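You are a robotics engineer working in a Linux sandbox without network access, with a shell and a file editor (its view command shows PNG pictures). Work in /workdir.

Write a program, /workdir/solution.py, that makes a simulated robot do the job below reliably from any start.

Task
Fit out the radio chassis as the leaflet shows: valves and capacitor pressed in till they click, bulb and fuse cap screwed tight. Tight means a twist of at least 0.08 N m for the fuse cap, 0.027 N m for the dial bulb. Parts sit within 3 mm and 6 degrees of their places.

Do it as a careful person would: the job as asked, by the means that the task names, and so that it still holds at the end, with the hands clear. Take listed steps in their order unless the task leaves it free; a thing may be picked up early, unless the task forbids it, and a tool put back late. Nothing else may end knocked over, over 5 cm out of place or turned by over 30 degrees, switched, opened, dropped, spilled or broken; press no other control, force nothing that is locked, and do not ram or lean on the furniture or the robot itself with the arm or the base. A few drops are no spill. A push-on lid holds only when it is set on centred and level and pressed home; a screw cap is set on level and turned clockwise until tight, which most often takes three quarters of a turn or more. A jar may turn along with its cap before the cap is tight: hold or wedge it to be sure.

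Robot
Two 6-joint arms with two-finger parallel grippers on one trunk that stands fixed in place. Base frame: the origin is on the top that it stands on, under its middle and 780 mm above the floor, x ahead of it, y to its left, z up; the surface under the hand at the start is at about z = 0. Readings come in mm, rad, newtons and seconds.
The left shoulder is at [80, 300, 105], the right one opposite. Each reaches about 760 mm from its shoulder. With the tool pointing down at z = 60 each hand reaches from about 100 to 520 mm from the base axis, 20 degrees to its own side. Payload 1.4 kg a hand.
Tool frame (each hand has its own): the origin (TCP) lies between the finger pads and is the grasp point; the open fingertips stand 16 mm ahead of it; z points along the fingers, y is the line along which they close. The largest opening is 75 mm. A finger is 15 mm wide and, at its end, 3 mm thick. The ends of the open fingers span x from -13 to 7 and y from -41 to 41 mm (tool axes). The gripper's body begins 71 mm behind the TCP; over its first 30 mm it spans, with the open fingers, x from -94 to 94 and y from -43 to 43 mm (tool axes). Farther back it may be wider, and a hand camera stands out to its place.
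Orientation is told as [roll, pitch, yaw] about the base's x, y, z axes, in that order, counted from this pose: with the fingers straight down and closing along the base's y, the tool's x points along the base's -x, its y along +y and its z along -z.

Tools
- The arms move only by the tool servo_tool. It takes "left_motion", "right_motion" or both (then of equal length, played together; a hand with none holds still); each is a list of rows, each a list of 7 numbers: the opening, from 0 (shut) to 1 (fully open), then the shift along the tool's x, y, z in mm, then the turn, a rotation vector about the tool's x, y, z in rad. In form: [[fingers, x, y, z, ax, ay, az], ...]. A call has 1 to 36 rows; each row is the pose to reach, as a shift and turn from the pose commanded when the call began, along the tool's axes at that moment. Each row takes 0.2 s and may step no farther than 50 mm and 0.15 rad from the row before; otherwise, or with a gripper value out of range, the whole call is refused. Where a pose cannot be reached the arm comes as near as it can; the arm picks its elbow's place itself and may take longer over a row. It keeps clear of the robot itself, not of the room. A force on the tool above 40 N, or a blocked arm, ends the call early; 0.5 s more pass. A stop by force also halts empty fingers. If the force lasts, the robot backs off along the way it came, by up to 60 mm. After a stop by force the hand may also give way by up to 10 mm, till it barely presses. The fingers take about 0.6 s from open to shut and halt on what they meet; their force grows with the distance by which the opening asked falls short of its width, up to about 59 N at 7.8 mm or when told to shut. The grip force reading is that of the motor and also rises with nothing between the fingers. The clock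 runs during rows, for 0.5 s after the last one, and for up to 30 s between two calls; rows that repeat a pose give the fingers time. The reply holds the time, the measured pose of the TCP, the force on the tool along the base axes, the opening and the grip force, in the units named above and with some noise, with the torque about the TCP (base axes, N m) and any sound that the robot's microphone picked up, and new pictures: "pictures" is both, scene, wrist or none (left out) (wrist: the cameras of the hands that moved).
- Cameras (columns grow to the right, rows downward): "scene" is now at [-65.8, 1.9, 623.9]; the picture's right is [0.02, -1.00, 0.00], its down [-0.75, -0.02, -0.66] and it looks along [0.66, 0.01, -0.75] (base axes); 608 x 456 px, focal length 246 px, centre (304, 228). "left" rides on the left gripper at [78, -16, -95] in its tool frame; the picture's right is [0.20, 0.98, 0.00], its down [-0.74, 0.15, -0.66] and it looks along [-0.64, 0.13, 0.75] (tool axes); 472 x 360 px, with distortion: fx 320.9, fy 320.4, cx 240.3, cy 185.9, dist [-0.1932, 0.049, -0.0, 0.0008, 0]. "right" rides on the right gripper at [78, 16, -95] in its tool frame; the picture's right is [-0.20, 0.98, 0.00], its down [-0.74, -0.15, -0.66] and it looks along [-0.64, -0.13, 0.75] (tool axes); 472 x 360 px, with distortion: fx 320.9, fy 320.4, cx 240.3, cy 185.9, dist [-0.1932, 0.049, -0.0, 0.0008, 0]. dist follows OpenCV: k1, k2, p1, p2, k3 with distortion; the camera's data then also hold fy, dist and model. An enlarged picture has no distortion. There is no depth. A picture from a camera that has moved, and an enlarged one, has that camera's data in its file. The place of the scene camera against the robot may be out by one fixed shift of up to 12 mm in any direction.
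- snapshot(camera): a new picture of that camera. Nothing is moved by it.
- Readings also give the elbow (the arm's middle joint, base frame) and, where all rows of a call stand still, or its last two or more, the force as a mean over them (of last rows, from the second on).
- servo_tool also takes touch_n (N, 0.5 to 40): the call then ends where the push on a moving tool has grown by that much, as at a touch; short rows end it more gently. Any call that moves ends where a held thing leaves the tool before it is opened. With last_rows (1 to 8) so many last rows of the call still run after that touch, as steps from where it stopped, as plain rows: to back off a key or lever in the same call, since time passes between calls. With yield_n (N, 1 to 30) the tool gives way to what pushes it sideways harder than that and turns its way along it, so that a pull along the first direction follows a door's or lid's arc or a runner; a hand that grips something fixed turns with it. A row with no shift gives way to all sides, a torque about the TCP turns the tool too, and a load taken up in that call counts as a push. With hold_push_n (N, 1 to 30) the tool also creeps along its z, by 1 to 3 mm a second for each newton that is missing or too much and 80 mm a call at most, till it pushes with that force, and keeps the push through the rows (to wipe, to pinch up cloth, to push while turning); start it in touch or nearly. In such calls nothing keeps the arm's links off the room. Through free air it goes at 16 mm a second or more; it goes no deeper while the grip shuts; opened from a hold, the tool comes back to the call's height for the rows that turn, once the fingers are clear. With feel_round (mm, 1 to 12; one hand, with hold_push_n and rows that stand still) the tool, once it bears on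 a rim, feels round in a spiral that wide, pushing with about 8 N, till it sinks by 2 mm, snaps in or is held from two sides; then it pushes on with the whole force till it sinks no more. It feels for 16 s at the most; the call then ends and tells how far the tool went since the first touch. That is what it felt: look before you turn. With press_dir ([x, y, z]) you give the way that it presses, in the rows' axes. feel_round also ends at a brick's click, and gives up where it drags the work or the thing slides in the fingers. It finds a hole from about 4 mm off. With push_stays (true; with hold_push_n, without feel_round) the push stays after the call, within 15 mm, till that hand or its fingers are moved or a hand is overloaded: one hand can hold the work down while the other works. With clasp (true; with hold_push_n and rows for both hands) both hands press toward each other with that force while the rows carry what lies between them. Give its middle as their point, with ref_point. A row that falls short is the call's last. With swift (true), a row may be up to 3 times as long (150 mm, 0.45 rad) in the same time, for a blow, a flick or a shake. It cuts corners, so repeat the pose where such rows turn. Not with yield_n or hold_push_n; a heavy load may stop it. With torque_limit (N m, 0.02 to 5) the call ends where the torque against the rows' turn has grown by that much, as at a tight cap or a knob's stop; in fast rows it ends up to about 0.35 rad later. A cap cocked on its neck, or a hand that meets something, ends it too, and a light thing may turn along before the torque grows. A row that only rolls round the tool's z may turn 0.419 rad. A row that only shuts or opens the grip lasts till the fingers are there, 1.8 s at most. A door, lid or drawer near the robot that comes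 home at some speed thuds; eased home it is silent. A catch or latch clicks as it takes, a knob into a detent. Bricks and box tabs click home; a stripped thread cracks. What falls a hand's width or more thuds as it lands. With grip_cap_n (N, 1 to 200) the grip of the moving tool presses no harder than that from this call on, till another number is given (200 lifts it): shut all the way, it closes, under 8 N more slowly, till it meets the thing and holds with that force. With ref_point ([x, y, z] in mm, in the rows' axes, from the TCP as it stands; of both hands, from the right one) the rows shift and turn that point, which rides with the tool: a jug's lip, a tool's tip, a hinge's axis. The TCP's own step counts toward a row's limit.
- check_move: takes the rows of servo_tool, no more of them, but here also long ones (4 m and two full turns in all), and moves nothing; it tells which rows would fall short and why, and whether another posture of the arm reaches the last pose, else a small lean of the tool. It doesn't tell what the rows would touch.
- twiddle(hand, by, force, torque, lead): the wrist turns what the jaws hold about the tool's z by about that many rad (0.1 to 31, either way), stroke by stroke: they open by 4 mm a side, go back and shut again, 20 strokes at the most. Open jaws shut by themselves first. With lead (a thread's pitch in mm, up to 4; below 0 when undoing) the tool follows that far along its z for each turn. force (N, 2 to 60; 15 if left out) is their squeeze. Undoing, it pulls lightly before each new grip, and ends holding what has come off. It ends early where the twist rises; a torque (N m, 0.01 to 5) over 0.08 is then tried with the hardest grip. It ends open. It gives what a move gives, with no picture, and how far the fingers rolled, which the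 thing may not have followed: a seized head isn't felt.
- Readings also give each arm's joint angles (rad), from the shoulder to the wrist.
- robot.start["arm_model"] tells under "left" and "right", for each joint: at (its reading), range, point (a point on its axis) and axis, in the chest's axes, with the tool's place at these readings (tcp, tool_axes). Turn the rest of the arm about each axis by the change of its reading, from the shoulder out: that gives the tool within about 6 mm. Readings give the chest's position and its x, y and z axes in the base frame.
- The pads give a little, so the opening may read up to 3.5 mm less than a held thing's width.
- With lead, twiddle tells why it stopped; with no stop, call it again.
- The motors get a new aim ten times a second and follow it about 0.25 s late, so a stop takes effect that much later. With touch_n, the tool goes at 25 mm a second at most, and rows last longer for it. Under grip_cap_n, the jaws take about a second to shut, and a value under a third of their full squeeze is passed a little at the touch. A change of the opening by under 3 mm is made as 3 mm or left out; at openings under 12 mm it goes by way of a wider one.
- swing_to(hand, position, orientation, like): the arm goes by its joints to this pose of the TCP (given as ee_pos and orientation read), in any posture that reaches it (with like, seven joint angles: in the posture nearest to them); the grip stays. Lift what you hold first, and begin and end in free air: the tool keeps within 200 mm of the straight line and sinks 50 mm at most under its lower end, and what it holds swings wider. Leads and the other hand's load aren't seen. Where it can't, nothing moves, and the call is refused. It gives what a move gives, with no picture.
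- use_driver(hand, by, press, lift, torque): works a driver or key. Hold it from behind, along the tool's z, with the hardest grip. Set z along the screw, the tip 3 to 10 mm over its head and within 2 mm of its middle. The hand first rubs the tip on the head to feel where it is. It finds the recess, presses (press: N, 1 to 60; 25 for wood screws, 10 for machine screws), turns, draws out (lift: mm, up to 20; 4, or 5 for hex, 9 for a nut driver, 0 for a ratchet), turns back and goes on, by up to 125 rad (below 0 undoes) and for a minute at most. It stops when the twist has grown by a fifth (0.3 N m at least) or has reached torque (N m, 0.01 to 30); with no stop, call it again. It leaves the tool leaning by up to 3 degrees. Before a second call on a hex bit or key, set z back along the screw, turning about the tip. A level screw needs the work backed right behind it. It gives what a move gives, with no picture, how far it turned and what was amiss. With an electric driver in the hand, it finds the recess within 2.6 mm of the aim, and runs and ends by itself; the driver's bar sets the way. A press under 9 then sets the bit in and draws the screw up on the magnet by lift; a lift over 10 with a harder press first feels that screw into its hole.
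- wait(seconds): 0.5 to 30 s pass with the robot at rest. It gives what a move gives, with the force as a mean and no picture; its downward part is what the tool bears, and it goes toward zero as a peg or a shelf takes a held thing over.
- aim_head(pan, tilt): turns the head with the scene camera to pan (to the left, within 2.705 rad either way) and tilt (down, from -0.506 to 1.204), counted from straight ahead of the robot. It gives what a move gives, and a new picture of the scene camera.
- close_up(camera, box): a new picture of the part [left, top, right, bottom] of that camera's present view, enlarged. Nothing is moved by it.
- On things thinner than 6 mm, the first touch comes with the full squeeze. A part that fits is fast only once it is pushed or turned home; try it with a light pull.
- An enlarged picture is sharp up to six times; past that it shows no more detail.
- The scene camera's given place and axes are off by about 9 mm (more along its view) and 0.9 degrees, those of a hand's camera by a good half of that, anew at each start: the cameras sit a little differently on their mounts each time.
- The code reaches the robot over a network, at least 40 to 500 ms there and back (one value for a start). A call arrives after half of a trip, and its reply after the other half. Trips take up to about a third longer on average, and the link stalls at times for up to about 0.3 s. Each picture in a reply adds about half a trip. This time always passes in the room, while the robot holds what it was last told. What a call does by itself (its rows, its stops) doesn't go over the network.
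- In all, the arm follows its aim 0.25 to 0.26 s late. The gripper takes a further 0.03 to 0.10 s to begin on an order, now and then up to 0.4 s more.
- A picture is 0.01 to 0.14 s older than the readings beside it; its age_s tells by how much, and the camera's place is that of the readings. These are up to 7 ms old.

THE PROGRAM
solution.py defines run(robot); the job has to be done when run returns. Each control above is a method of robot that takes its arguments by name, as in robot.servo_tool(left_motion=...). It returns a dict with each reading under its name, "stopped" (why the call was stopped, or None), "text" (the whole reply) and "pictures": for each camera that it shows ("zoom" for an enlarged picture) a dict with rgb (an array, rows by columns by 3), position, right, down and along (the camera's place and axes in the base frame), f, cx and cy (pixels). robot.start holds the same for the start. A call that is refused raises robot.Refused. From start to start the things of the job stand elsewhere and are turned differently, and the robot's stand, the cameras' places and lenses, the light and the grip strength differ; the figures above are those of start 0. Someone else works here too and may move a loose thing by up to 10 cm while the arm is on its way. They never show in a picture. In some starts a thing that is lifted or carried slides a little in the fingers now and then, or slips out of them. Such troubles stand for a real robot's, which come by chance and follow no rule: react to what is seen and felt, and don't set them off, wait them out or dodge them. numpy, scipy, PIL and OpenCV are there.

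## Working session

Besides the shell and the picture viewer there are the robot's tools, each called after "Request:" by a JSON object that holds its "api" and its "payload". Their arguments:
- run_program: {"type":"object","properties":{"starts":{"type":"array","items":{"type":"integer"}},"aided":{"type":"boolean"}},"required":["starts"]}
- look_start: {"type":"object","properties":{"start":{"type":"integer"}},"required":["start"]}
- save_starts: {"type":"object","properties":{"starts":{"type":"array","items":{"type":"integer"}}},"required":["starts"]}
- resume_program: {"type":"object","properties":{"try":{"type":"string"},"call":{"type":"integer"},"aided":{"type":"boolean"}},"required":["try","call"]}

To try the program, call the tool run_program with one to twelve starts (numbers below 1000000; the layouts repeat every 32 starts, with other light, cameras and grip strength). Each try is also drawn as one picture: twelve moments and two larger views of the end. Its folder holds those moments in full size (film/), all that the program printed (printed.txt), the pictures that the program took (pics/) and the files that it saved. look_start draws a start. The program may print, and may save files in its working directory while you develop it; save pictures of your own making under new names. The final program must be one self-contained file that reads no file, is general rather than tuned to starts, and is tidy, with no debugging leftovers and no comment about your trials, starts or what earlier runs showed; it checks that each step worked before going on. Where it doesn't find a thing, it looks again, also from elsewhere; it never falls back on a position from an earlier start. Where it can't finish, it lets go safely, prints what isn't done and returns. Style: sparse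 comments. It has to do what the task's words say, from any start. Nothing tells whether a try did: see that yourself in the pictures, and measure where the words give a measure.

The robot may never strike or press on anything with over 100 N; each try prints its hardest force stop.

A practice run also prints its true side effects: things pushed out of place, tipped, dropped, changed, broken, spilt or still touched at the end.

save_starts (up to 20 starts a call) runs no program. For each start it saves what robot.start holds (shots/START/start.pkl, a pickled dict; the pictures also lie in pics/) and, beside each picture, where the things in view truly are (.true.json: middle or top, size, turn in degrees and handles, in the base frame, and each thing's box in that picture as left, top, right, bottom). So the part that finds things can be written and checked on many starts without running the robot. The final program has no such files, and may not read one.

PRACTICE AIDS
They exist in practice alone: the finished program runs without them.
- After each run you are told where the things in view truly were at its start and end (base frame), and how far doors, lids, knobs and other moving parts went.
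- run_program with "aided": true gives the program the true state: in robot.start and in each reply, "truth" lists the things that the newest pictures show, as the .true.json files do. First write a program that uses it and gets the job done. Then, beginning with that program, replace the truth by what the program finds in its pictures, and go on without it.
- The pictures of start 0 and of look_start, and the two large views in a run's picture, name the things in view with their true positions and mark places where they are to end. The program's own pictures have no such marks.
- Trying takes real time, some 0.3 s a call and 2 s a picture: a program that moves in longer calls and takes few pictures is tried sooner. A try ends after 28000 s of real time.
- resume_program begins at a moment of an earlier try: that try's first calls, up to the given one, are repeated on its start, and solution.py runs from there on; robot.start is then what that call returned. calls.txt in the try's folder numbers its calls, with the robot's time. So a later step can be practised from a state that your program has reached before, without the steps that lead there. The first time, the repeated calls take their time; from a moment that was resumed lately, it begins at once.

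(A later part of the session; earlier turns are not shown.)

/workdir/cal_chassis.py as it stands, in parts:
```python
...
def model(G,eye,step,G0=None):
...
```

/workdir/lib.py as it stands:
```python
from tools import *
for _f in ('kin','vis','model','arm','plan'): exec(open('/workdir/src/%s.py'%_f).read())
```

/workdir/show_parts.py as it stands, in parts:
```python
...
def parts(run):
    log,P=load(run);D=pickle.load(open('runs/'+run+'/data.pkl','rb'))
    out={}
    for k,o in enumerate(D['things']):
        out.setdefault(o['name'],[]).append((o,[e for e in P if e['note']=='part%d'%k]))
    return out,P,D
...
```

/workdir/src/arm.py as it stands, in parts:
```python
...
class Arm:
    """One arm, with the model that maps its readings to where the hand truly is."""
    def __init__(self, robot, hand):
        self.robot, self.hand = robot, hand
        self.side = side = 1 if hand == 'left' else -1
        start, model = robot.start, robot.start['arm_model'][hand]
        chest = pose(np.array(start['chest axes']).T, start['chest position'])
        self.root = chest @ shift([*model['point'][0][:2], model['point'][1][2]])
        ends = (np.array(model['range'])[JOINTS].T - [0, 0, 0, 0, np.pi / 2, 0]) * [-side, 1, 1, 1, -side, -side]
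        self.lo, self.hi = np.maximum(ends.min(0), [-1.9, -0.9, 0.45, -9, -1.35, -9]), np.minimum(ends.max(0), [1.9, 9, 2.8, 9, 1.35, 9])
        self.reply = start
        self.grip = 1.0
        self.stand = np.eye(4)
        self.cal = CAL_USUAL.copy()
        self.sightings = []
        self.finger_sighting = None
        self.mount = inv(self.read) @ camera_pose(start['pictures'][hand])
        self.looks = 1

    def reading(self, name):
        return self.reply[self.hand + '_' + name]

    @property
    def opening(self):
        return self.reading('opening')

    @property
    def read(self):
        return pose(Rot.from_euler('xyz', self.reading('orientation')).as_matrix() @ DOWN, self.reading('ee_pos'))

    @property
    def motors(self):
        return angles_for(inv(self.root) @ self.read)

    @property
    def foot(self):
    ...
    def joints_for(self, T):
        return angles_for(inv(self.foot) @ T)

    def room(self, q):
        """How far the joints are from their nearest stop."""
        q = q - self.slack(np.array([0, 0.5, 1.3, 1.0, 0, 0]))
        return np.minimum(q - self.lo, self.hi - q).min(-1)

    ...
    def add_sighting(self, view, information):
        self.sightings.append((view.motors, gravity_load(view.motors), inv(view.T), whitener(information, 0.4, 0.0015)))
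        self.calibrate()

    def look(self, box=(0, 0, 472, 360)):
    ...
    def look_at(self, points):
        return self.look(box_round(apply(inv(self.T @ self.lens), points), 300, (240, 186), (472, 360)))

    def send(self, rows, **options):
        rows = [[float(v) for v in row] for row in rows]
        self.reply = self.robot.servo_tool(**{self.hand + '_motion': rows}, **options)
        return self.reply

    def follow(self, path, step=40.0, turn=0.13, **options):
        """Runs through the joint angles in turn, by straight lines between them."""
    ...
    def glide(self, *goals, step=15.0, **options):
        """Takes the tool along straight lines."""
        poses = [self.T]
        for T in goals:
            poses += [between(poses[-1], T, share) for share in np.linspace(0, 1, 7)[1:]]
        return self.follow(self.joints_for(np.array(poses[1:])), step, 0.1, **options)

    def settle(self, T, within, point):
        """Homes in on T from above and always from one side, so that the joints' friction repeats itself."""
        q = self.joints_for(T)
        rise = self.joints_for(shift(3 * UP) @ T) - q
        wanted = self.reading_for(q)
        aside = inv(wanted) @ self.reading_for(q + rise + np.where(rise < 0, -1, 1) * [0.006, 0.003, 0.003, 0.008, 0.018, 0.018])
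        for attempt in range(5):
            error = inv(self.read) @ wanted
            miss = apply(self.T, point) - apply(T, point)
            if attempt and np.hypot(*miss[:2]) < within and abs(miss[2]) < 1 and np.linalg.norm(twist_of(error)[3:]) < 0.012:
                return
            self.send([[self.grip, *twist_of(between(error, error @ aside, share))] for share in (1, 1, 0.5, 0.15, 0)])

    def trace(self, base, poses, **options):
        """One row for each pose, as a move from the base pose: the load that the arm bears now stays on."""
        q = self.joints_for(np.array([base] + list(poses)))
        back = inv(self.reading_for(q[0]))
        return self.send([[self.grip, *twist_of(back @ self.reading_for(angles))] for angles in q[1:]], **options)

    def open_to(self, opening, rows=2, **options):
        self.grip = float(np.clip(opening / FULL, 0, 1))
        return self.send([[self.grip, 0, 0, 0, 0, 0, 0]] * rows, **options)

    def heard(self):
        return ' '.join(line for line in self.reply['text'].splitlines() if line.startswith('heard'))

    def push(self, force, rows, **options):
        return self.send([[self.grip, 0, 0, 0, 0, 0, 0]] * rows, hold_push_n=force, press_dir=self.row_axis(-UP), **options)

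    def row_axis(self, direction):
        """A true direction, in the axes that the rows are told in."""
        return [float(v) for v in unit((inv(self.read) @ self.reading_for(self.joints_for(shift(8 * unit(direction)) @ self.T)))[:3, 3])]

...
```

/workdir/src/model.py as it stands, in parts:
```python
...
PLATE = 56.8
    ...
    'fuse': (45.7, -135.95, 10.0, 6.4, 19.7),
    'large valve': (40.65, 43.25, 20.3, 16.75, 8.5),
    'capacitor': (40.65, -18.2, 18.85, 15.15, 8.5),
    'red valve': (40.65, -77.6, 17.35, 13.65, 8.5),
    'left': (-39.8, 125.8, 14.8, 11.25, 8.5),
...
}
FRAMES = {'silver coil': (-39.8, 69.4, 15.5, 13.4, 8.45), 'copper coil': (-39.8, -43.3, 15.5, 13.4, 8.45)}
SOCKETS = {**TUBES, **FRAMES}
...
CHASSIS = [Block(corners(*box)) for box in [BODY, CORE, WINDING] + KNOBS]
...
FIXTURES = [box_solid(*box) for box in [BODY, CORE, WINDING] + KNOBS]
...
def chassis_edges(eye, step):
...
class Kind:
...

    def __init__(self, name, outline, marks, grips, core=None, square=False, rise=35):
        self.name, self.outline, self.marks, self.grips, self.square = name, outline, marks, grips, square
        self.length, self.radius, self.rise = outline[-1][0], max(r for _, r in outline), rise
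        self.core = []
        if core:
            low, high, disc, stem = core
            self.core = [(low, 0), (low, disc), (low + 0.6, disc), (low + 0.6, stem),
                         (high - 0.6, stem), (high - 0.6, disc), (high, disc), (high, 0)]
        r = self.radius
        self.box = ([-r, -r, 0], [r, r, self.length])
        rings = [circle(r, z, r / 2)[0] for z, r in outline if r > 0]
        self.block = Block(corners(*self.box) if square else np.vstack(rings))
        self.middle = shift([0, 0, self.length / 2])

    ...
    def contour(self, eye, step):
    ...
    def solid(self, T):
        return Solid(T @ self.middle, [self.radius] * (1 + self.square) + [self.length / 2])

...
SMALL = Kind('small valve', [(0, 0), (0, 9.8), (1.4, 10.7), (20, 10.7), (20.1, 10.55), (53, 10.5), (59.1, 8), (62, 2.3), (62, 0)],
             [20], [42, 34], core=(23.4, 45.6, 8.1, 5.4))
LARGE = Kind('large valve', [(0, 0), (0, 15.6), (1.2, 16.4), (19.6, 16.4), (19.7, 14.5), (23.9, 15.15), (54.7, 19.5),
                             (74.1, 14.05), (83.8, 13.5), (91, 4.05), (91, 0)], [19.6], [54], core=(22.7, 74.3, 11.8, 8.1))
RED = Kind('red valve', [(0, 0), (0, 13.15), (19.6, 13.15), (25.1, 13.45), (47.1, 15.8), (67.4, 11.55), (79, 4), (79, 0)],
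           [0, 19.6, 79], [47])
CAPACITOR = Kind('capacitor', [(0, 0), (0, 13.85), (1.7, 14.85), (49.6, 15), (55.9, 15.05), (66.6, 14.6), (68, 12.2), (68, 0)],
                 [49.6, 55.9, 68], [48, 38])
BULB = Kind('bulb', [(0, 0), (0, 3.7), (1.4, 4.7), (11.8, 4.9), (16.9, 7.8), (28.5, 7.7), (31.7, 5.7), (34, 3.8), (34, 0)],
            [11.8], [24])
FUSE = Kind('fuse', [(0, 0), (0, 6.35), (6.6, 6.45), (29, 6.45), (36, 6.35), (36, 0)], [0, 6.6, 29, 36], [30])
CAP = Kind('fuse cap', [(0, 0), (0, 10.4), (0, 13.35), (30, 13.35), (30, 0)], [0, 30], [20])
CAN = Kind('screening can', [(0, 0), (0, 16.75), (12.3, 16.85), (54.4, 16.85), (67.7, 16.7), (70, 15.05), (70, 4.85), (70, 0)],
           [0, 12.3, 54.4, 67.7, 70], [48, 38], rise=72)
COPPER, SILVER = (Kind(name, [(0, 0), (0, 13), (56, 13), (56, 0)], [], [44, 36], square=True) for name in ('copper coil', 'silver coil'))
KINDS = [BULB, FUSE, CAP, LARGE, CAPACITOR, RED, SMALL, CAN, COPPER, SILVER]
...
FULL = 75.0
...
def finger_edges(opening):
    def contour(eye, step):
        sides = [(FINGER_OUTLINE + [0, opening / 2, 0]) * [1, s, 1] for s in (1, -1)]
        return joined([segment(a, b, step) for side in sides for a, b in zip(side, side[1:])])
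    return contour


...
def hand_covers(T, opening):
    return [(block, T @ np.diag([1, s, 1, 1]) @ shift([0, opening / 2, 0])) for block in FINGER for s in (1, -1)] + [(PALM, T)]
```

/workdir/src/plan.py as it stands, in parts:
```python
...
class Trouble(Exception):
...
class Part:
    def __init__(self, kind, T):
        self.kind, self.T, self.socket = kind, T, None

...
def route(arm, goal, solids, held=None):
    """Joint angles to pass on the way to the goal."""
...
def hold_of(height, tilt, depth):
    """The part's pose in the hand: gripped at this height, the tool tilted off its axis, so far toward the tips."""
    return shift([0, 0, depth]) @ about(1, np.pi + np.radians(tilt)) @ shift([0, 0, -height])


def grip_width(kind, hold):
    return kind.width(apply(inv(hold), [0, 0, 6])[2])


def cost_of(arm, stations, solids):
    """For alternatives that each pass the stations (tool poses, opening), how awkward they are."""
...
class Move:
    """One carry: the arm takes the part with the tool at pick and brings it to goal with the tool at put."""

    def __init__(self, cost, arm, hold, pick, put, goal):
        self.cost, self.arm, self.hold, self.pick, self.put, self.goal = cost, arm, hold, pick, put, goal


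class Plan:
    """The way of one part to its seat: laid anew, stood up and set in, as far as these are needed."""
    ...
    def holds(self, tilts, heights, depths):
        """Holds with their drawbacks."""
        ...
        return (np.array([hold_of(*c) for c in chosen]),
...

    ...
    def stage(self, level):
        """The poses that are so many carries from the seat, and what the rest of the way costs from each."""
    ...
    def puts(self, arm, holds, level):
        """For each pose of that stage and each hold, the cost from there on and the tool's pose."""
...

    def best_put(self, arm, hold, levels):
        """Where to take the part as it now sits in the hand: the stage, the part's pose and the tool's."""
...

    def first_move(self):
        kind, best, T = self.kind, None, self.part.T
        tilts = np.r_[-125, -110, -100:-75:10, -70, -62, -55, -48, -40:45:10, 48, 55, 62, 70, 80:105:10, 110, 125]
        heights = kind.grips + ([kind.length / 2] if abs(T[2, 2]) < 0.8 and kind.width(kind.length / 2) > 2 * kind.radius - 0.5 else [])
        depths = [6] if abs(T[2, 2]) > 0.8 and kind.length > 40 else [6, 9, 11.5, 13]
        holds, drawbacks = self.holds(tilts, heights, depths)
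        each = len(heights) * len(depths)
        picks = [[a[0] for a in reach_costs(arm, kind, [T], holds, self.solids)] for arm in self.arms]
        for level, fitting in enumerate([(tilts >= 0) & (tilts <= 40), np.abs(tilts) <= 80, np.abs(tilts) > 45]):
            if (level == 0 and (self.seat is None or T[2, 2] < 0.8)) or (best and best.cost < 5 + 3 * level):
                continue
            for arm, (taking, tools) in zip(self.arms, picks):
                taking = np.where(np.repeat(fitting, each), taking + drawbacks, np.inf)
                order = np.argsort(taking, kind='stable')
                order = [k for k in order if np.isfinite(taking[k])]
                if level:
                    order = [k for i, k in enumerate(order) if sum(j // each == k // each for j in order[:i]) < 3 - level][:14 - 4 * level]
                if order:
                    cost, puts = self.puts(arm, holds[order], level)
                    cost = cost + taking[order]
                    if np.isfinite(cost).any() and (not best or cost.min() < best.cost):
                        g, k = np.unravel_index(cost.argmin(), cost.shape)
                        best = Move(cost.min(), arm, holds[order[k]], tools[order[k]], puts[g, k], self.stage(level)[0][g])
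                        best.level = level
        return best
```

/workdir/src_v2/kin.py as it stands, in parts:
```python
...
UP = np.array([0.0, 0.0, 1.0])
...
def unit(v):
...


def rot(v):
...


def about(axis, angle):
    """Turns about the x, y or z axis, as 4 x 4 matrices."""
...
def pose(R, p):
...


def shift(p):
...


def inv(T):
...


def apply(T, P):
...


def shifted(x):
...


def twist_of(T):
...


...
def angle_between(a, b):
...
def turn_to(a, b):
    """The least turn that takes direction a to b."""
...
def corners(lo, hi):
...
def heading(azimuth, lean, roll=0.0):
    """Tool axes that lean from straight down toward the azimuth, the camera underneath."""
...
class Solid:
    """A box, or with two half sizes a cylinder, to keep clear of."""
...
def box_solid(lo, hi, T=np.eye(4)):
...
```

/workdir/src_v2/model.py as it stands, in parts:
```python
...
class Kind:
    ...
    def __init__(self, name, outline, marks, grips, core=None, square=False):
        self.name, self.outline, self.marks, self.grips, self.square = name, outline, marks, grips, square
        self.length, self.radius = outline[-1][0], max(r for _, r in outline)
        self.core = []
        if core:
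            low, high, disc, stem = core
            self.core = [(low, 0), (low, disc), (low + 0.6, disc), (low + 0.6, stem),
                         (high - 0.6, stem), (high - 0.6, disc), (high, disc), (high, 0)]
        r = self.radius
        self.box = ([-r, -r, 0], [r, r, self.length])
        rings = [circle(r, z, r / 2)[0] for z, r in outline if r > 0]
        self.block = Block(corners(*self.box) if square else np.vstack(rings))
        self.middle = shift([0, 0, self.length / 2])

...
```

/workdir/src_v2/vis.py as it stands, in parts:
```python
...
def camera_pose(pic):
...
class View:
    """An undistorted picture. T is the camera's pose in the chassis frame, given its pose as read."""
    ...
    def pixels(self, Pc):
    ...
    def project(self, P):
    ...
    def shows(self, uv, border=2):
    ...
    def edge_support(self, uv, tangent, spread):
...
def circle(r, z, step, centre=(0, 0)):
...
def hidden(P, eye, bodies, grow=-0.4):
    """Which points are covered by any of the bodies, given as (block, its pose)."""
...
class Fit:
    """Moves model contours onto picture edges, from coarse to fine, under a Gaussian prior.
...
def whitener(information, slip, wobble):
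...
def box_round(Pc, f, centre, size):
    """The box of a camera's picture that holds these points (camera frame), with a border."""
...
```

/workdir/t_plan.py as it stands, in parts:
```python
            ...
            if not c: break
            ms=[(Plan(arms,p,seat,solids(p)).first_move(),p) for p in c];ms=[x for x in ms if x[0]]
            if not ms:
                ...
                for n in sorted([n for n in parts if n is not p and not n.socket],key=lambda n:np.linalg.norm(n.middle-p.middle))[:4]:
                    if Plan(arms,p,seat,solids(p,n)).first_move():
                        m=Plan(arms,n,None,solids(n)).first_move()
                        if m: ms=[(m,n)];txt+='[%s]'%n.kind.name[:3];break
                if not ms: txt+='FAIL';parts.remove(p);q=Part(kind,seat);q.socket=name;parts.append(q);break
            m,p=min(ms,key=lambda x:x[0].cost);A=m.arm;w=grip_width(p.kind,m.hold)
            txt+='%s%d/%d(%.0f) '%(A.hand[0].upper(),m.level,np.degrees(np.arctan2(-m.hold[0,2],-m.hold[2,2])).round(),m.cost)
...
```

```bash
cd /workdir && python3 - <<'E'
s=open('/workdir/src/plan.py').read()
s=s.replace("    def first_move(self):","    def first_move(self, enough):\n        \"\"\"The best first carry; one that leads farther from the seat than `enough` only if there is no other.\"\"\"")
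s=s.replace("or (best and best.cost < 5 + 3 * level):","or (best and (best.cost < 5 + 3 * level or level > enough)):")
s=s.replace('''    def __init__(self, cost, arm, hold, pick, put, goal):
        self.cost, self.arm, self.hold, self.pick, self.put, self.goal = cost, arm, hold, pick, put, goal''','''    def __init__(self, cost, arm, hold, pick, level):
        self.cost, self.arm, self.hold, self.pick, self.level = cost, arm, hold, pick, level''')
s=s.replace('"""One carry: the arm takes the part with the tool at pick and brings it to goal with the tool at put."""','"""One carry: the arm takes the part with the tool at pick, and brings it within so many carries of its seat."""')
s=s.replace('''                    cost, puts = self.puts(arm, holds[order], level)
                    cost = cost + taking[order]
                    if np.isfinite(cost).any() and (not best or cost.min() < best.cost):
                        g, k = np.unravel_index(cost.argmin(), cost.shape)
                        best = Move(cost.min(), arm, holds[order[k]], tools[order[k]], puts[g, k], self.stage(level)[0][g])
                        best.level = level
''','''                    cost = self.puts(arm, holds[order], level)[0].min(0, initial=np.inf) + taking[order]
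                    if cost.min() < (best.cost if best else np.inf):
                        k = order[cost.argmin()]
                        best = Move(cost.min(), arm, holds[k], tools[k], level)
''')
s=s.replace("self.kind, self.T, self.socket = kind, T, None","self.kind, self.T, self.socket, self.level = kind, T, None, 3")
open('/workdir/src/plan.py','w').write(s)
s=open('/workdir/t_plan.py').read()
s=s.replace("Plan(arms,p,seat,solids(p)).first_move()","Plan(arms,p,seat,solids(p)).first_move(p.level-1)").replace("solids(p,n)).first_move()","solids(p,n)).first_move(2)").replace("solids(n)).first_move()","solids(n)).first_move(1)")
s=s.replace("A=m.arm;w=","A=m.arm;p.level=m.level if p.kind is kind else 3;_,m.goal,m.put=Plan(arms,p,seat if p.kind is kind else None,solids(p)).best_put(A,m.hold,[m.level]);w=")
open('/workdir/t_plan.py','w').write(s)
E
cat > src/look.py <<'E'


# ---------------------------------------------------------------- fitting what is known to pictures

def visible(view, contour, T, bodies=()):
    """The contour without what the hands and these bodies hide."""
    def rest(eye, step):
        P, tangent = contour(eye, step)
        keep = ~hidden(apply(T, P), view.T[:3, 3], list(view.covers) + list(bodies), 0.5)
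        return P[keep], tangent[keep]
    return rest


def turn_onto_chassis(view, span):
    """Turns the view to where the chassis' edges fit best."""
    P, tangent = chassis_edges(view.T[:3, 3], 6)
    P, tangent = apply(inv(view.T), P), tangent @ view.T[:3, :3]
    keep = view.shows(view.pixels(P), -30) & (P[:, 2] > 20)
    P, tangent = P[keep], tangent[keep]
    angles, rolls = np.arange(-span, span + 1e-6, 0.013), round(span / 0.06)
    best = (-np.inf, np.eye(3))
    for roll in np.arange(-rolls, rolls + 1) * 0.035:
        for pitch in angles:
            turns = Rot.from_rotvec([[pitch, yaw, roll] for yaw in angles]).as_matrix()
            uv, ahead = view.pixels(P @ turns), view.pixels((P + 0.1 * tangent) @ turns)
            score = ((view.edge_support(uv, ahead - uv, 2) - 0.4) * view.shows(uv)).sum(1)
            if score.max() > best[0]:
                best = (score.max(), turns[score.argmax()])
    view.T = view.T @ pose(best[1], [0, 0, 0])


def locate(views, widths, spread, bodies=()):
    """Sets the place of views from one camera by the chassis in them."""
    T = views[0].T
    fit = Fit([(view, visible(view, chassis_edges, np.eye(4), bodies)) for view in views],
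              lambda x: [inv(T @ shifted(x))] * len(views), lambda x: x / np.repeat(spread, 3), np.zeros(6), widths, 3.0)
    for view in views:
        view.T = T @ shifted(fit.x)
    return fit


def fit_part(kind, T, views, spread, widths, bodies=()):
    """Fits the part near the pose T; spread holds the likely shifts and turns along the chassis' axes."""
    middle = T @ kind.middle

    def at(x):
        return pose(rot(x[3:]) @ middle[:3, :3], middle[:3, 3] + x[:3]) @ inv(kind.middle)

    backs = [inv(view.T) for view in views]
    fit = Fit([(view, visible(view, kind.contour, T, bodies)) for view in views], lambda x: np.array(backs) @ at(x),
              lambda x: np.r_[x / spread, 0 if kind.square else 1e3 * x[3:] @ T[:3, 2]], np.zeros(6), widths, 1.5)
    fit.T = at(fit.x)
    return fit
E
cat > src/job.py <<'E'


# ---------------------------------------------------------------- the job

STEPS = [(BULB, 'bulb'), (FUSE, 'fuse'), (CAP, 'fuse'), (LARGE, 'large valve'), (CAPACITOR, 'capacitor'), (RED, 'red valve')]
STEPS += [(kind, socket) for kind in (SMALL, CAN) for socket in ('left', 'middle', 'right')]
STEPS += [(COPPER, 'copper coil'), (SILVER, 'silver coil')]
# x, y, z, azimuth, lean and roll of the left tool for looks at the chassis
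SIGHTING_POSES = [(-70, 90, 210, -0.6, 0.4, 0), (-100, 30, 180, 0, 0.3, 0), (-40, 120, 180, -1.2, 0.3, 0),
                  (-220, 110, 170, -0.4, 0.05, 0), (-210, -60, 170, -0.3, 0.3, 0.8), (-60, 260, 190, -1.4, 0.3, 0),
                  (-40, 90, 185, -0.6, 0.3, 0.9), (-60, 40, 180, -0.6, 0.35, -0.9), (-60, 30, 170, -0.6, 0.65, 0)]


class Bench:
    """The robot at its table, and what it knows of the things there."""

    def __init__(self, robot):
        self.robot = robot
        self.arms = [Arm(robot, 'left'), Arm(robot, 'right')]
        self.parts, self.clutter = [], []
        self.stand = self.eye = self.head = None

    def solids(self, *skip):
        neck = Solid(self.stand @ shift([0, 0, 300]), [55, 300])
        return FIXTURES + self.clutter + [neck] + [p.kind.solid(p.T) for p in self.parts if p not in skip]

    def bodies(self, *skip):
        return [(p.kind.block, p.T) for p in self.parts if p not in skip]

    def cover(self, *skip):
        return [(block, np.eye(4)) for block in CHASSIS] + self.bodies(*skip)

    def scene(self, points):
        pic = self.head
        box = box_round(apply(inv(self.eye), points), pic['f'], (pic['cx'], pic['cy']), pic['rgb'].shape[1::-1])
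        view = View(self.robot.close_up(camera='scene', box=box)['pictures']['zoom'])
        view.T = self.eye
        view.covers = [cover for arm in self.arms for cover in hand_covers(arm.T, arm.opening)]
        return view

    def go(self, arm, T, part=None, hold=None):
        other = self.arms[arm.side > 0]
        path = route(arm, arm.joints_for(T), self.solids(part) + other.solids(), part and (part.kind, hold))
        if not arm.follow(path):
            raise Trouble('the %s arm was stopped: %s' % (arm.hand, arm.reply['stopped']))

    def park(self, *arms):
        for arm in arms or self.arms:
            if np.linalg.norm(arm.T[:3, 3] - arm.rest[:3, 3]) > 40:
                self.go(arm, arm.rest)

    def set_up(self):
        for arm in self.arms:
            arm.follow(arm.joints_for(np.array([pose(heading(0, 0.4), [380, arm.side * 300, 220]), arm.rest])))
        self.head = self.robot.aim_head(pan=0.0, tilt=0.9)['pictures']['scene']
        self.stand = self.find_chassis()
        self.eye = self.stand @ camera_pose(self.head)
        view = self.scene(corners([-130, -380, 0], [130, 380, 100]))
        turn_onto_chassis(view, 0.04)
        locate([view], [4, 3, 2, 1], (15, 0.05))
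        self.eye = view.T
        self.sight_head((15, 0.05))
        for arm in self.arms:
            arm.stand = self.stand
        for arm in self.arms:
            self.calibrate(arm)
            self.park(arm)

    def sight_head(self, spread):
        views = [self.scene(corners([-80, y - 85, 54], [80, y + 85, 64])) for y in (-85, 85)]
        locate(views, [2, 1, 0.5, 0.5], spread, self.bodies())
        self.eye = views[0].T

    def calibrate(self, arm):
        views, s = [], arm.side
        for x, y, z, azimuth, lean, roll in SIGHTING_POSES:
            q = arm.joints_for(pose(heading(s * azimuth, lean, s * roll), [x, s * y + 0.3 * self.stand[1, 3], z]))
            if arm.room(q) < 0.03:
                continue
            arm.follow([q])
            view = arm.look()
            if len(views) < 5:
                turn_onto_chassis(view, 0.05 if views else 0.15)
                view.covers = hand_covers(view.T @ inv(arm.lens), arm.opening)
            fit = locate([view], [5, 4, 3, 2, 1.5, 1, 0.6], (15, 0.05))
            self.note('sight', arm.hand, round(fit.score, 2), fit.count, twist_of(inv(view.tool @ arm.lens) @ view.T)[:3])
            if fit.score > 0.5:
                arm.add_sighting(view, fit.information)
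                views.append(view)
        lens, views = arm.lens, views[-3:] + [arm.look((60, 90, 420, 340))]
        fit = Fit([(view, finger_edges(arm.opening)) for view in views], lambda x: [inv(lens @ shifted(x))] * len(views),
                  lambda x: x / np.repeat([3, 0.008], 3), np.zeros(6), [2, 1.5, 1, 0.6, 0.4])
        arm.finger_sighting = (inv(lens @ shifted(fit.x)), whitener(fit.information, 0.15, 0.001))
        arm.calibrate()


class Job(Bench):
    def confirm(self, arm, part):
        kind = part.kind
        view = arm.look_at(apply(part.T, corners(*kind.box)))
        lean = 0.01 if abs(part.T[2, 2]) > 0.8 else 0.05
        fit = fit_part(kind, part.T, [view], np.r_[4, 4, 1.5, lean, lean, 0.1], [3, 2, 1, 0.6], self.cover(part))
        self.note('confirm', round(fit.score, 2), fit.x[:3], np.degrees(fit.x[3:]), draw=(view, kind, fit.T))
        part.T = fit.T

    def take(self, part, move):
        arm, kind, planned = move.arm, part.kind, part.T
        self.park(self.arms[arm.side > 0])
        arm.grip = min(1, (grip_width(kind, move.hold) + 12) / FULL)
        self.go(arm, move.pick @ shift([0, 0, -50]))
        self.confirm(arm, part)
        pick = part.T @ inv(planned) @ move.pick
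        arm.glide(pick @ shift([0, 0, -40]), pick @ shift([0, 0, -10]))
        arm.glide(pick, step=5)
        self.note('at', arm.T[:3, 3] - pick[:3, 3], arm=arm)
        arm.open_to(0, 1, grip_cap_n=kind.squeeze)
        hold = inv(arm.T) @ part.T
        arm.glide(shift(30 * UP) @ arm.T)
        return self.in_hand(arm, kind, hold)

    def in_hand(self, arm, kind, hold):
        view = arm.look_at(apply(arm.T @ hold, corners(*kind.box)))
        fit = fit_part(kind, view.tool @ hold, [view], np.repeat([2, 0.05], 3), [2, 1.5, 1, 0.5])
        self.note('in hand', round(fit.score, 2), fit.x[:3], np.degrees(fit.x[3:]), arm=arm, draw=(view, kind, fit.T))
        return inv(view.tool) @ fit.T

    def let_go(self, arm, part, hold):
        part.T = arm.T @ hold
        arm.open_to(grip_width(part.kind, hold) + 8, 3)
        arm.glide(arm.T @ shift([0, 0, -30]), shift(15 * UP) @ arm.T @ shift([0, 0, -45]))

    def set_down(self, arm, part, hold, goal, put):
        kind = part.kind

        def above(height):
            now, wanted = put @ hold @ kind.middle, goal @ kind.middle
            return shift(wanted[:3, 3] + height * UP) @ turn_to(now[:3, 2], wanted[:3, 2]) @ shift(-now[:3, 3]) @ put

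        self.go(arm, above(30), part, hold)
        hold = self.in_hand(arm, kind, hold)
        arm.glide(above(12))
        arm.glide(above(3), step=4)
        arm.push(1.5, 5)
        self.note('down', (arm.T @ hold)[:3, 3] - goal[:3, 3], (arm.T @ hold)[:3, 2], arm=arm)
        self.let_go(arm, part, hold)
        part.T = shift((part.middle - (goal @ kind.middle)[:3, 3]) * [1, 1, 0]) @ goal
E
python3 - <<'E'
s=open('/workdir/src/arm.py').read()
s=s.replace('''    @property
    def lens(self):''','''    @property
    def rest(self):
        return self.stand @ pose(heading(self.side * 0.35, 0.75), [280, self.side * 380, 320])

    @property
    def lens(self):''')
i=s.index('    def settle(');j=s.index('    def trace(')
s=s[:i]+s[j:]
open('/workdir/src/arm.py','w').write(s)
s=open('/workdir/src/model.py').read()
s=s.replace("square=False, rise=35):","square=False, rise=35, squeeze=200):")
s=s.replace("self.length, self.radius, self.rise = outline[-1][0], max(r for _, r in outline), rise","self.length, self.radius = outline[-1][0], max(r for _, r in outline)\n        self.rise, self.squeeze = rise, squeeze")
s=s.replace("[11.8], [24])","[11.8], [24], squeeze=25)")
open('/workdir/src/model.py','w').write(s)
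E
cat > src/dev.py <<'E'


import pickle as _pk, time as _tm, os as _os, traceback as _tb
class Spy:
    """development only: logs every call"""
    def __init__(self, robot):
        self._r = robot; self.Refused = robot.Refused; self.start = robot.start
        self.log = [('start', {}, self._slim(robot.start), '')]; self.note = ''; self.extra = []
    def _slim(self, r):
        d = {k: v for k, v in r.items() if k != 'pictures'}
        d['pictures'] = {c: {k: v for k, v in p.items() if k != 'rgb'} for c, p in (r.get('pictures') or {}).items()}
        return d
    def __getattr__(self, name):
        f = getattr(self._r, name)
        def g(**kw):
            r = f(**kw)
            self.log.append((name, kw, self._slim(r), self.note))
            return r
        return g
    def save(self):
        _pk.dump(self.log, open('log.pkl', 'wb')); _pk.dump(self.extra, open('extra.pkl', 'wb'))
TRUE_NAMES = {'dial bulb': BULB, 'fuse cartridge': FUSE, 'blue capacitor': CAPACITOR, **{k.name: k for k in KINDS}}
def _note(self, *words, arm=None, draw=None, keep=None):
    np.set_printoptions(precision=2, suppress=True, linewidth=250)
    n = len(self.robot.log) - 1; text = ' '.join(str(round(w, 2) if isinstance(w, float) else w) for w in words)
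    if arm: text += ' | F %s M %s o %.1f g %.0f %s %s' % (arm.reading('contact_force'), arm.reading('torque'), arm.opening, arm.reading('gripper_force'), (arm.reply['stopped'] or '').split('; the commanded')[0][:120], arm.heard())
    open('notes.txt', 'a').write('%d %s\n' % (n, text))
    if keep is not None: self.robot.extra.append((n, words[0], keep))
    if draw:
        v, kind, T = draw; im = np.clip(v.rgb, 0, 255).astype(np.uint8).copy(); P, _ = kind.contour(apply(inv(T), v.T[:3, 3]), 2)
        self.robot.extra.append((n, words[0], dict(view=v.T, kind=kind.name, T=T, tool=getattr(v, 'tool', None), parts=[(p.kind.name, p.T) for p in self.parts])))
        for u in v.project(apply(T, P)): cv2.circle(im, tuple(np.round(u).astype(int).tolist()), 0, (0, 255, 0), -1)
        cv2.imwrite('d%04d_%s.jpg' % (n, words[0].replace(' ', '_')), im[..., ::-1])
Bench.note = _note
E
cat > src/aid.py <<'E'


CLUTTER=[box_solid([-165,-620,0],[-75,-445,52]),box_solid([70,-556,0],[270,-440,85]),box_solid([0,-495,0],[70,-475,14])]
class Aided(Job):
    def find_chassis(self):
        return shift([-390,-[o['centre'][1] for o in self.robot.start['truth'] if o['name']=='radio chassis'][0],0])
    def truth(self):
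        things={};self.clutter=CLUTTER
        for l in self.robot.log:
            for o in l[2].get('truth') or []:
                if o['name'] in TRUE_NAMES and not any(n==o['name'] and np.linalg.norm(np.subtract(c,o['centre']))<12 for n,c in things):things[o['name'],tuple(o['centre'])]=o
        for o in things.values():
            kind=TRUE_NAMES[o['name']];c=apply(self.stand,o['centre'])-[.5,0,0]
            if o['tilt']<20: Ts=[shift(c)@about(2,a)@inv(kind.middle) for a in (np.arange(0,1.57,.15) if kind.square else [0])]
            else: Ts=[shift(c)@about(2,a)@about(1,np.radians(o['tilt']))@inv(kind.middle) for a in np.arange(0,6.28,.13)]
            v=self.scene(c+corners([-50]*3,[50]*3))
            def sc(T):
                P,tt=kind.contour(apply(inv(T),v.T[:3,3]),2);uv=v.project(apply(T,P));return v.edge_support(uv,v.project(apply(T,P+.1*tt))-uv,5).mean()
            Ts=sorted(Ts,key=sc)[-3:]
            if o['tilt']>=20 and abs(o['tilt']-90)<3: Ts+=[T@kind.middle@about(1,np.pi)@inv(kind.middle) for T in Ts[-1:]]
            f=max((fit_part(kind,T,[v],np.r_[4,4,1.5,[.02 if o['tilt']<20 else .1]*2,.2],[3,2,1,.6]) for T in Ts),key=lambda f:f.score)
            self.parts.append(Part(kind,f.T));self.note('truth',kind.name,round(f.score,2),f.x[:3],f.T[:3,2],draw=(v,kind,f.T))
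    def true(self,kind,seat):
        self.scene(apply(seat,corners([-25,-25,0],[25,25,kind.length+10])));c=apply(inv(self.stand),seat[:3,3])
        return [((np.array(o['centre'])-c-[0,0,kind.length/2]).round(1).tolist(),o['yaw'],o.get('tilt')) for o in self.robot.log[-1][2].get('truth') or [] if TRUE_NAMES.get(o['name']) is kind and np.hypot(*(o['centre']-c)[:2])<30]
E
cat > build.sh <<'E'
#!/bin/sh
cd /workdir; cat src/kin.py src/vis.py src/model.py src/arm.py src/plan.py src/look.py src/job.py src/dev.py "$@" > solution.py; python3 -m py_compile solution.py
E
sed -i "s/('kin','vis','model','arm','plan')/('kin','vis','model','arm','plan','look','job')/" lib.py
cat > exp6.py <<'E'

OFFS=[(1.2,0),(-1.2,.6),(0,-1.2),(-1.8,-1)]
class Job6(Aided):
    def measure(self,tag):
        A,kind,H,p=self.A,self.kind,self.H,self.p
        v=A.look();z=A.look_at(apply(A.T@H,corners([-22,-22,-12],[22,22,kind.length])))
        f=locate([v,z],[2,1.5,1,.5],(3,.01),self.bodies(p)+[(kind.block,A.T@H)]);tool=v.T@inv(A.lens)
        for w in (v,z):w.covers=hand_covers(tool,A.opening)
        g=fit_part(kind,tool@H,[z],np.r_[1.5,1.5,1.5,[.04]*3],[1.5,1,.5]);H2=inv(tool)@g.T
        self.note(tag,round(f.score,2),'tool err',tool[:3,3]-A.T[:3,3],'part',round(g.score,2),'slid',H2[:3,3]-H[:3,3],'%.1f deg'%np.degrees(angle_between(H2[:3,2],H[:3,2])),'FOOT',g.T[:3,3]-self.seat[:3,3],g.T[:2,2],draw=(z,kind,g.T))
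        self.H=H2
        if tag=='high':A.add_sighting(v,f.information)
        else:self.fix=A.T@inv(tool)
    def fetch(self,p,name):
        kind=p.kind;seat=shift([*SOCKETS[name][:2],PLATE+.7]);rim=SOCKETS[name][4]-.7
        goal=shift(16*UP)@seat if kind is CAP else seat
        for hop in range(4):
            plan=Plan(self.arms,p,goal,self.solids(p));m=plan.first_move(p.level-1)
            A=m.arm;self.note(kind.name,A.hand,'level',m.level,'cost %.1f tilt %.0f'%(m.cost,np.degrees(np.arctan2(-m.hold[0,2],-m.hold[2,2]))))
            H=self.take(p,m);p.level,to,put=plan.best_put(A,H,range(m.level,3))
            if p.level==0:break
            self.set_down(A,p,H,to,put);self.note('stood',self.true(kind,to))
        self.A,self.H,self.put,self.seat,self.rim,self.p,self.kind,self.fix=A,H,put,seat,rim,p,kind,np.eye(4)
        self.go(A,self.goal({CAP:37}.get(kind,rim)+14),p,H);self.measure('high')
        A.glide(self.goal(rim+9));self.measure('hover')
    def goal(self,z,off=(0,0)):
        X=self.put@self.H;return self.fix@shift(self.seat[:3,3]+[off[0],off[1],z])@turn_to(X[:3,2],UP)@shift(-X[:3,3])@self.put
    def foot(self):
        return (inv(self.fix)@self.A.T@self.H)[:3,3]-self.seat[:3,3]
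    def attempt(self,method,off):
        A,rim,kind=self.A,self.rim,self.kind;t0=A.reply['time_s']
        A.glide(self.goal(rim+9,off));A.glide(self.goal(rim+1.5,off),step=3);f0=self.foot();T=A.T;down=A.row_axis(-UP);note=''
        if method=='feel':
            A.send([[A.grip,0,0,0,0,0,0]]*2,hold_push_n=6,press_dir=down,feel_round=2.5)
        if method in('spiral','posspiral'):
            if method=='posspiral':A.trace(T,[shift(-z*UP)@T for z in (2,4,6,7)])
            else:A.push(2,3)
            for k,(r0,r1) in enumerate([(1,2.5),(2.5,4),(4,5.5)]):
                if self.foot()[2]<rim-2:break
                T=A.T;a=np.arange(1,21)*np.pi/4;r=np.r_[np.linspace(r0,r1,17),r1*.6,r1*.3,0]
                A.trace(T,[shift([x,y,0])@T for x,y in zip(r*np.cos(a),r*np.sin(a))],**(dict(hold_push_n=2,press_dir=down) if method=='spiral' else {}));note='calls %d'%(k+1)
        if method=='tilt':
            d=unit(T[:3,1]*[1,1,0])
            if kind.square:d=unit(d+np.cross(UP,d))
            hollow=-1 if kind in(CAP,CAN) else 1;r=kind.radius*(1.4 if kind.square else 1);c=(T@self.H)[:3,3]+r*d
            def at(along,z,th):return shift(c+along*d*hollow+z*UP)@pose(rot(np.cross(UP,d)*th),[0,0,0])@shift(-c)@T
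            th=.07
            A.trace(T,[at(-1,1,th/2),at(-3.5,1,th),at(-3.5,-2,th),at(-3.5,-5,th),at(-3.5,-7,th),at(-1,-7,th),at(2,-7,th),at(4,-7,th),at(4,-7,th),at(4,-7,.6*th),at(3.5,-7,.3*th),at(3,-7.5,0),at(2,-8,-.2*th),at(0,-9,0),at(0,-9,0)])
        f1=self.foot();ok=f1[2]<rim-1.8
        self.note('TRY',method,off,'IN ' if ok else 'OUT','from',f0,'to',f1,note,'t=%.0f'%(A.reply['time_s']-t0),self.true(kind,self.seat),arm=A)
        return ok
    def out(self):
        A=self.A;A.glide(shift((self.rim+11-self.foot()[2])*UP)@A.T,step=4);self.measure('out')
    def trials(self,methods,offs=OFFS):
        for method in methods:
            for off in offs:self.attempt(method,off);self.out()
    def enter(self):
        for m in('spiral','feel','tilt','feel'):
            if self.attempt(m,(0,0)):return True
            self.out()
    def sink(self,force=3):
        A=self.A
        for k in range(3):
            T=A.T;a=np.arange(1,13)*np.pi/3;r=np.r_[[2.5]*10,1,0]
            A.trace(T,[shift([x,y,0])@T for x,y in zip(r*np.cos(a),r*np.sin(a))],hold_push_n=force*(k+1),press_dir=A.row_axis(-UP));self.note('sink',self.foot(),self.true(self.kind,self.seat),arm=A)
            if self.kind in(CAP,BULB):break
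        A.push(1,6)
    def leave(self):
        self.let_go(self.A,self.p,self.H);self.p.socket=1;self.note('left',self.true(self.kind,self.seat))
    def strokes(self,plan):
        A,kind,seat,p=self.A,self.kind,self.seat,self.p;w=2*kind.radius
        z=self.foot()[2];X=shift(z*UP)@seat;S=self.solids(p);best=None
        for tilt in(0,10,20,30):
            H=hold_of(kind.grips[0],tilt,6);spins=np.radians(np.arange(-180,180,5));Ts=X@about(2,spins)@inv(H)
            c=cost_of(A,[(Ts,w+9)],S)
            for n in(24,18,12,9,6):
                for i in range(len(c)):
                    cc=c[np.arange(i,i+n+1)%len(c)].max()+6/n*4+tilt*.02
                    if best is None or cc<best[0]:best=(cc,tilt,n,Ts[np.arange(i,i+n+1)%len(c)],H)
        cc,tilt,n,Ts,H=best;self.note('strokes cost %.1f tilt %d deg %d'%(cc,tilt,n*5),A.joints_for(Ts[[0,-1]]).ravel())
        A.open_to(w+9,3);self.note('opened',self.true(kind,seat));A.glide(A.T@shift([0,0,-25]));A.follow([A.joints_for(Ts[-1]@shift([0,0,-25]))])
        v=A.look();f=locate([v],[2,1.5,1,.6],(3,.01),self.bodies(p)+[(kind.block,X)]);A.add_sighting(v,f.information)
        A.glide(Ts[-1]);A.glide(Ts[-1]);k=0
        for force,limit,count in plan:
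            for _ in range(count):
                A.open_to(0,1,grip_cap_n=force);T=A.T;c=X[:3,3];o=A.opening;g=A.reading('gripper_force')
                A.trace(T,[shift(c-min(j,3)*UP)@about(2,-np.radians(5*j))@shift(-c)@T for j in range(1,n+1)],torque_limit=limit);st=A.reply['stopped']
                turned=np.degrees(twist_of(A.T@inv(T))[5]);dz=A.T[2,3]-T[2,3];k+=1
                self.note('stroke %d grip %d/%.0f open %.1f limit %.3f turned %.0f dz %.1f'%(k,force,g,o,limit,turned,dz),self.true(kind,seat),arm=A)
                A.open_to(w+9,1)
                now=int(np.clip(n+turned/5,0,n));A.follow(A.joints_for(Ts[now:]),step=20);A.glide(Ts[-1])
                if st and k>3:break
        A.glide(A.T@shift([0,0,-35]));p.T=X;p.socket=1;self.note('end',self.true(kind,seat))
def run(robot):
    robot=Spy(robot);J=Job6(robot)
    try:
        J.set_up();J.truth();P=lambda k:min([p for p in J.parts if p.kind is k and not p.socket],key=lambda p:np.linalg.norm(p.T[:2,3]-[0,-200]))
        key=P(FUSE).T[:2,3];near=lambda *a:np.linalg.norm(key-a)<5
        if near(-114,-186):
            J.fetch(P(FUSE),'fuse');J.trials(['feel','spiral','posspiral','tilt']);J.enter();J.sink();J.leave()
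        if near(-99,-216):
            J.fetch(P(COPPER),'copper coil');J.trials(['spiral','posspiral','tilt','feel']);J.enter();J.sink();J.leave()
        if near(-93,-209):
            J.fetch(P(CAN),'right');J.trials(['spiral','posspiral','tilt','feel']);J.enter();J.sink();J.leave()
        if near(-98,-198):
            J.fetch(P(FUSE),'fuse');J.enter();J.sink();J.leave();J.fetch(P(CAP),'fuse');J.enter();J.sink()
            J.strokes([(15,.05,14),(25,.1,2),(30,.2,2),(50,.4,2),(200,1.,3)])
        if near(-68,-194):
            J.fetch(P(BULB),'bulb');J.enter();J.sink(2);J.strokes([(8,.02,14),(10,.04,2),(15,.08,2),(30,.2,2),(200,.5,3)])
    except Exception: open('notes.txt','a').write(_tb.format_exc())
    finally: robot.save()
E
./build.sh src/aid.py exp6.py; ./py t_plan.py 6
```

```text
6 38s/6s bul:R2/110(10) L1/70(6) R0/20(1)  fus:R0/20(3)  fus:R0/20(0)  lar:L0/20(0)  cap:R1/-48(10) L0/30(1)  red:R2/110(9) L1/-48(3) R0/20(0)  sma:L1/-55(7) L0/20(0)  sma:L2/100(10) R1/-55(7) L0/20(0)  sma:L2/-90(17) R2/100(9) R2/100(9) R2/100(9) R2/100(9) R2/100(9) R2/100(9)  scr:L0/20(0)  scr:L0/20(0)  scr:R0/20(0)  cop:R0/20(1)  sil:L1/-48(6) L0/20(1) 
```

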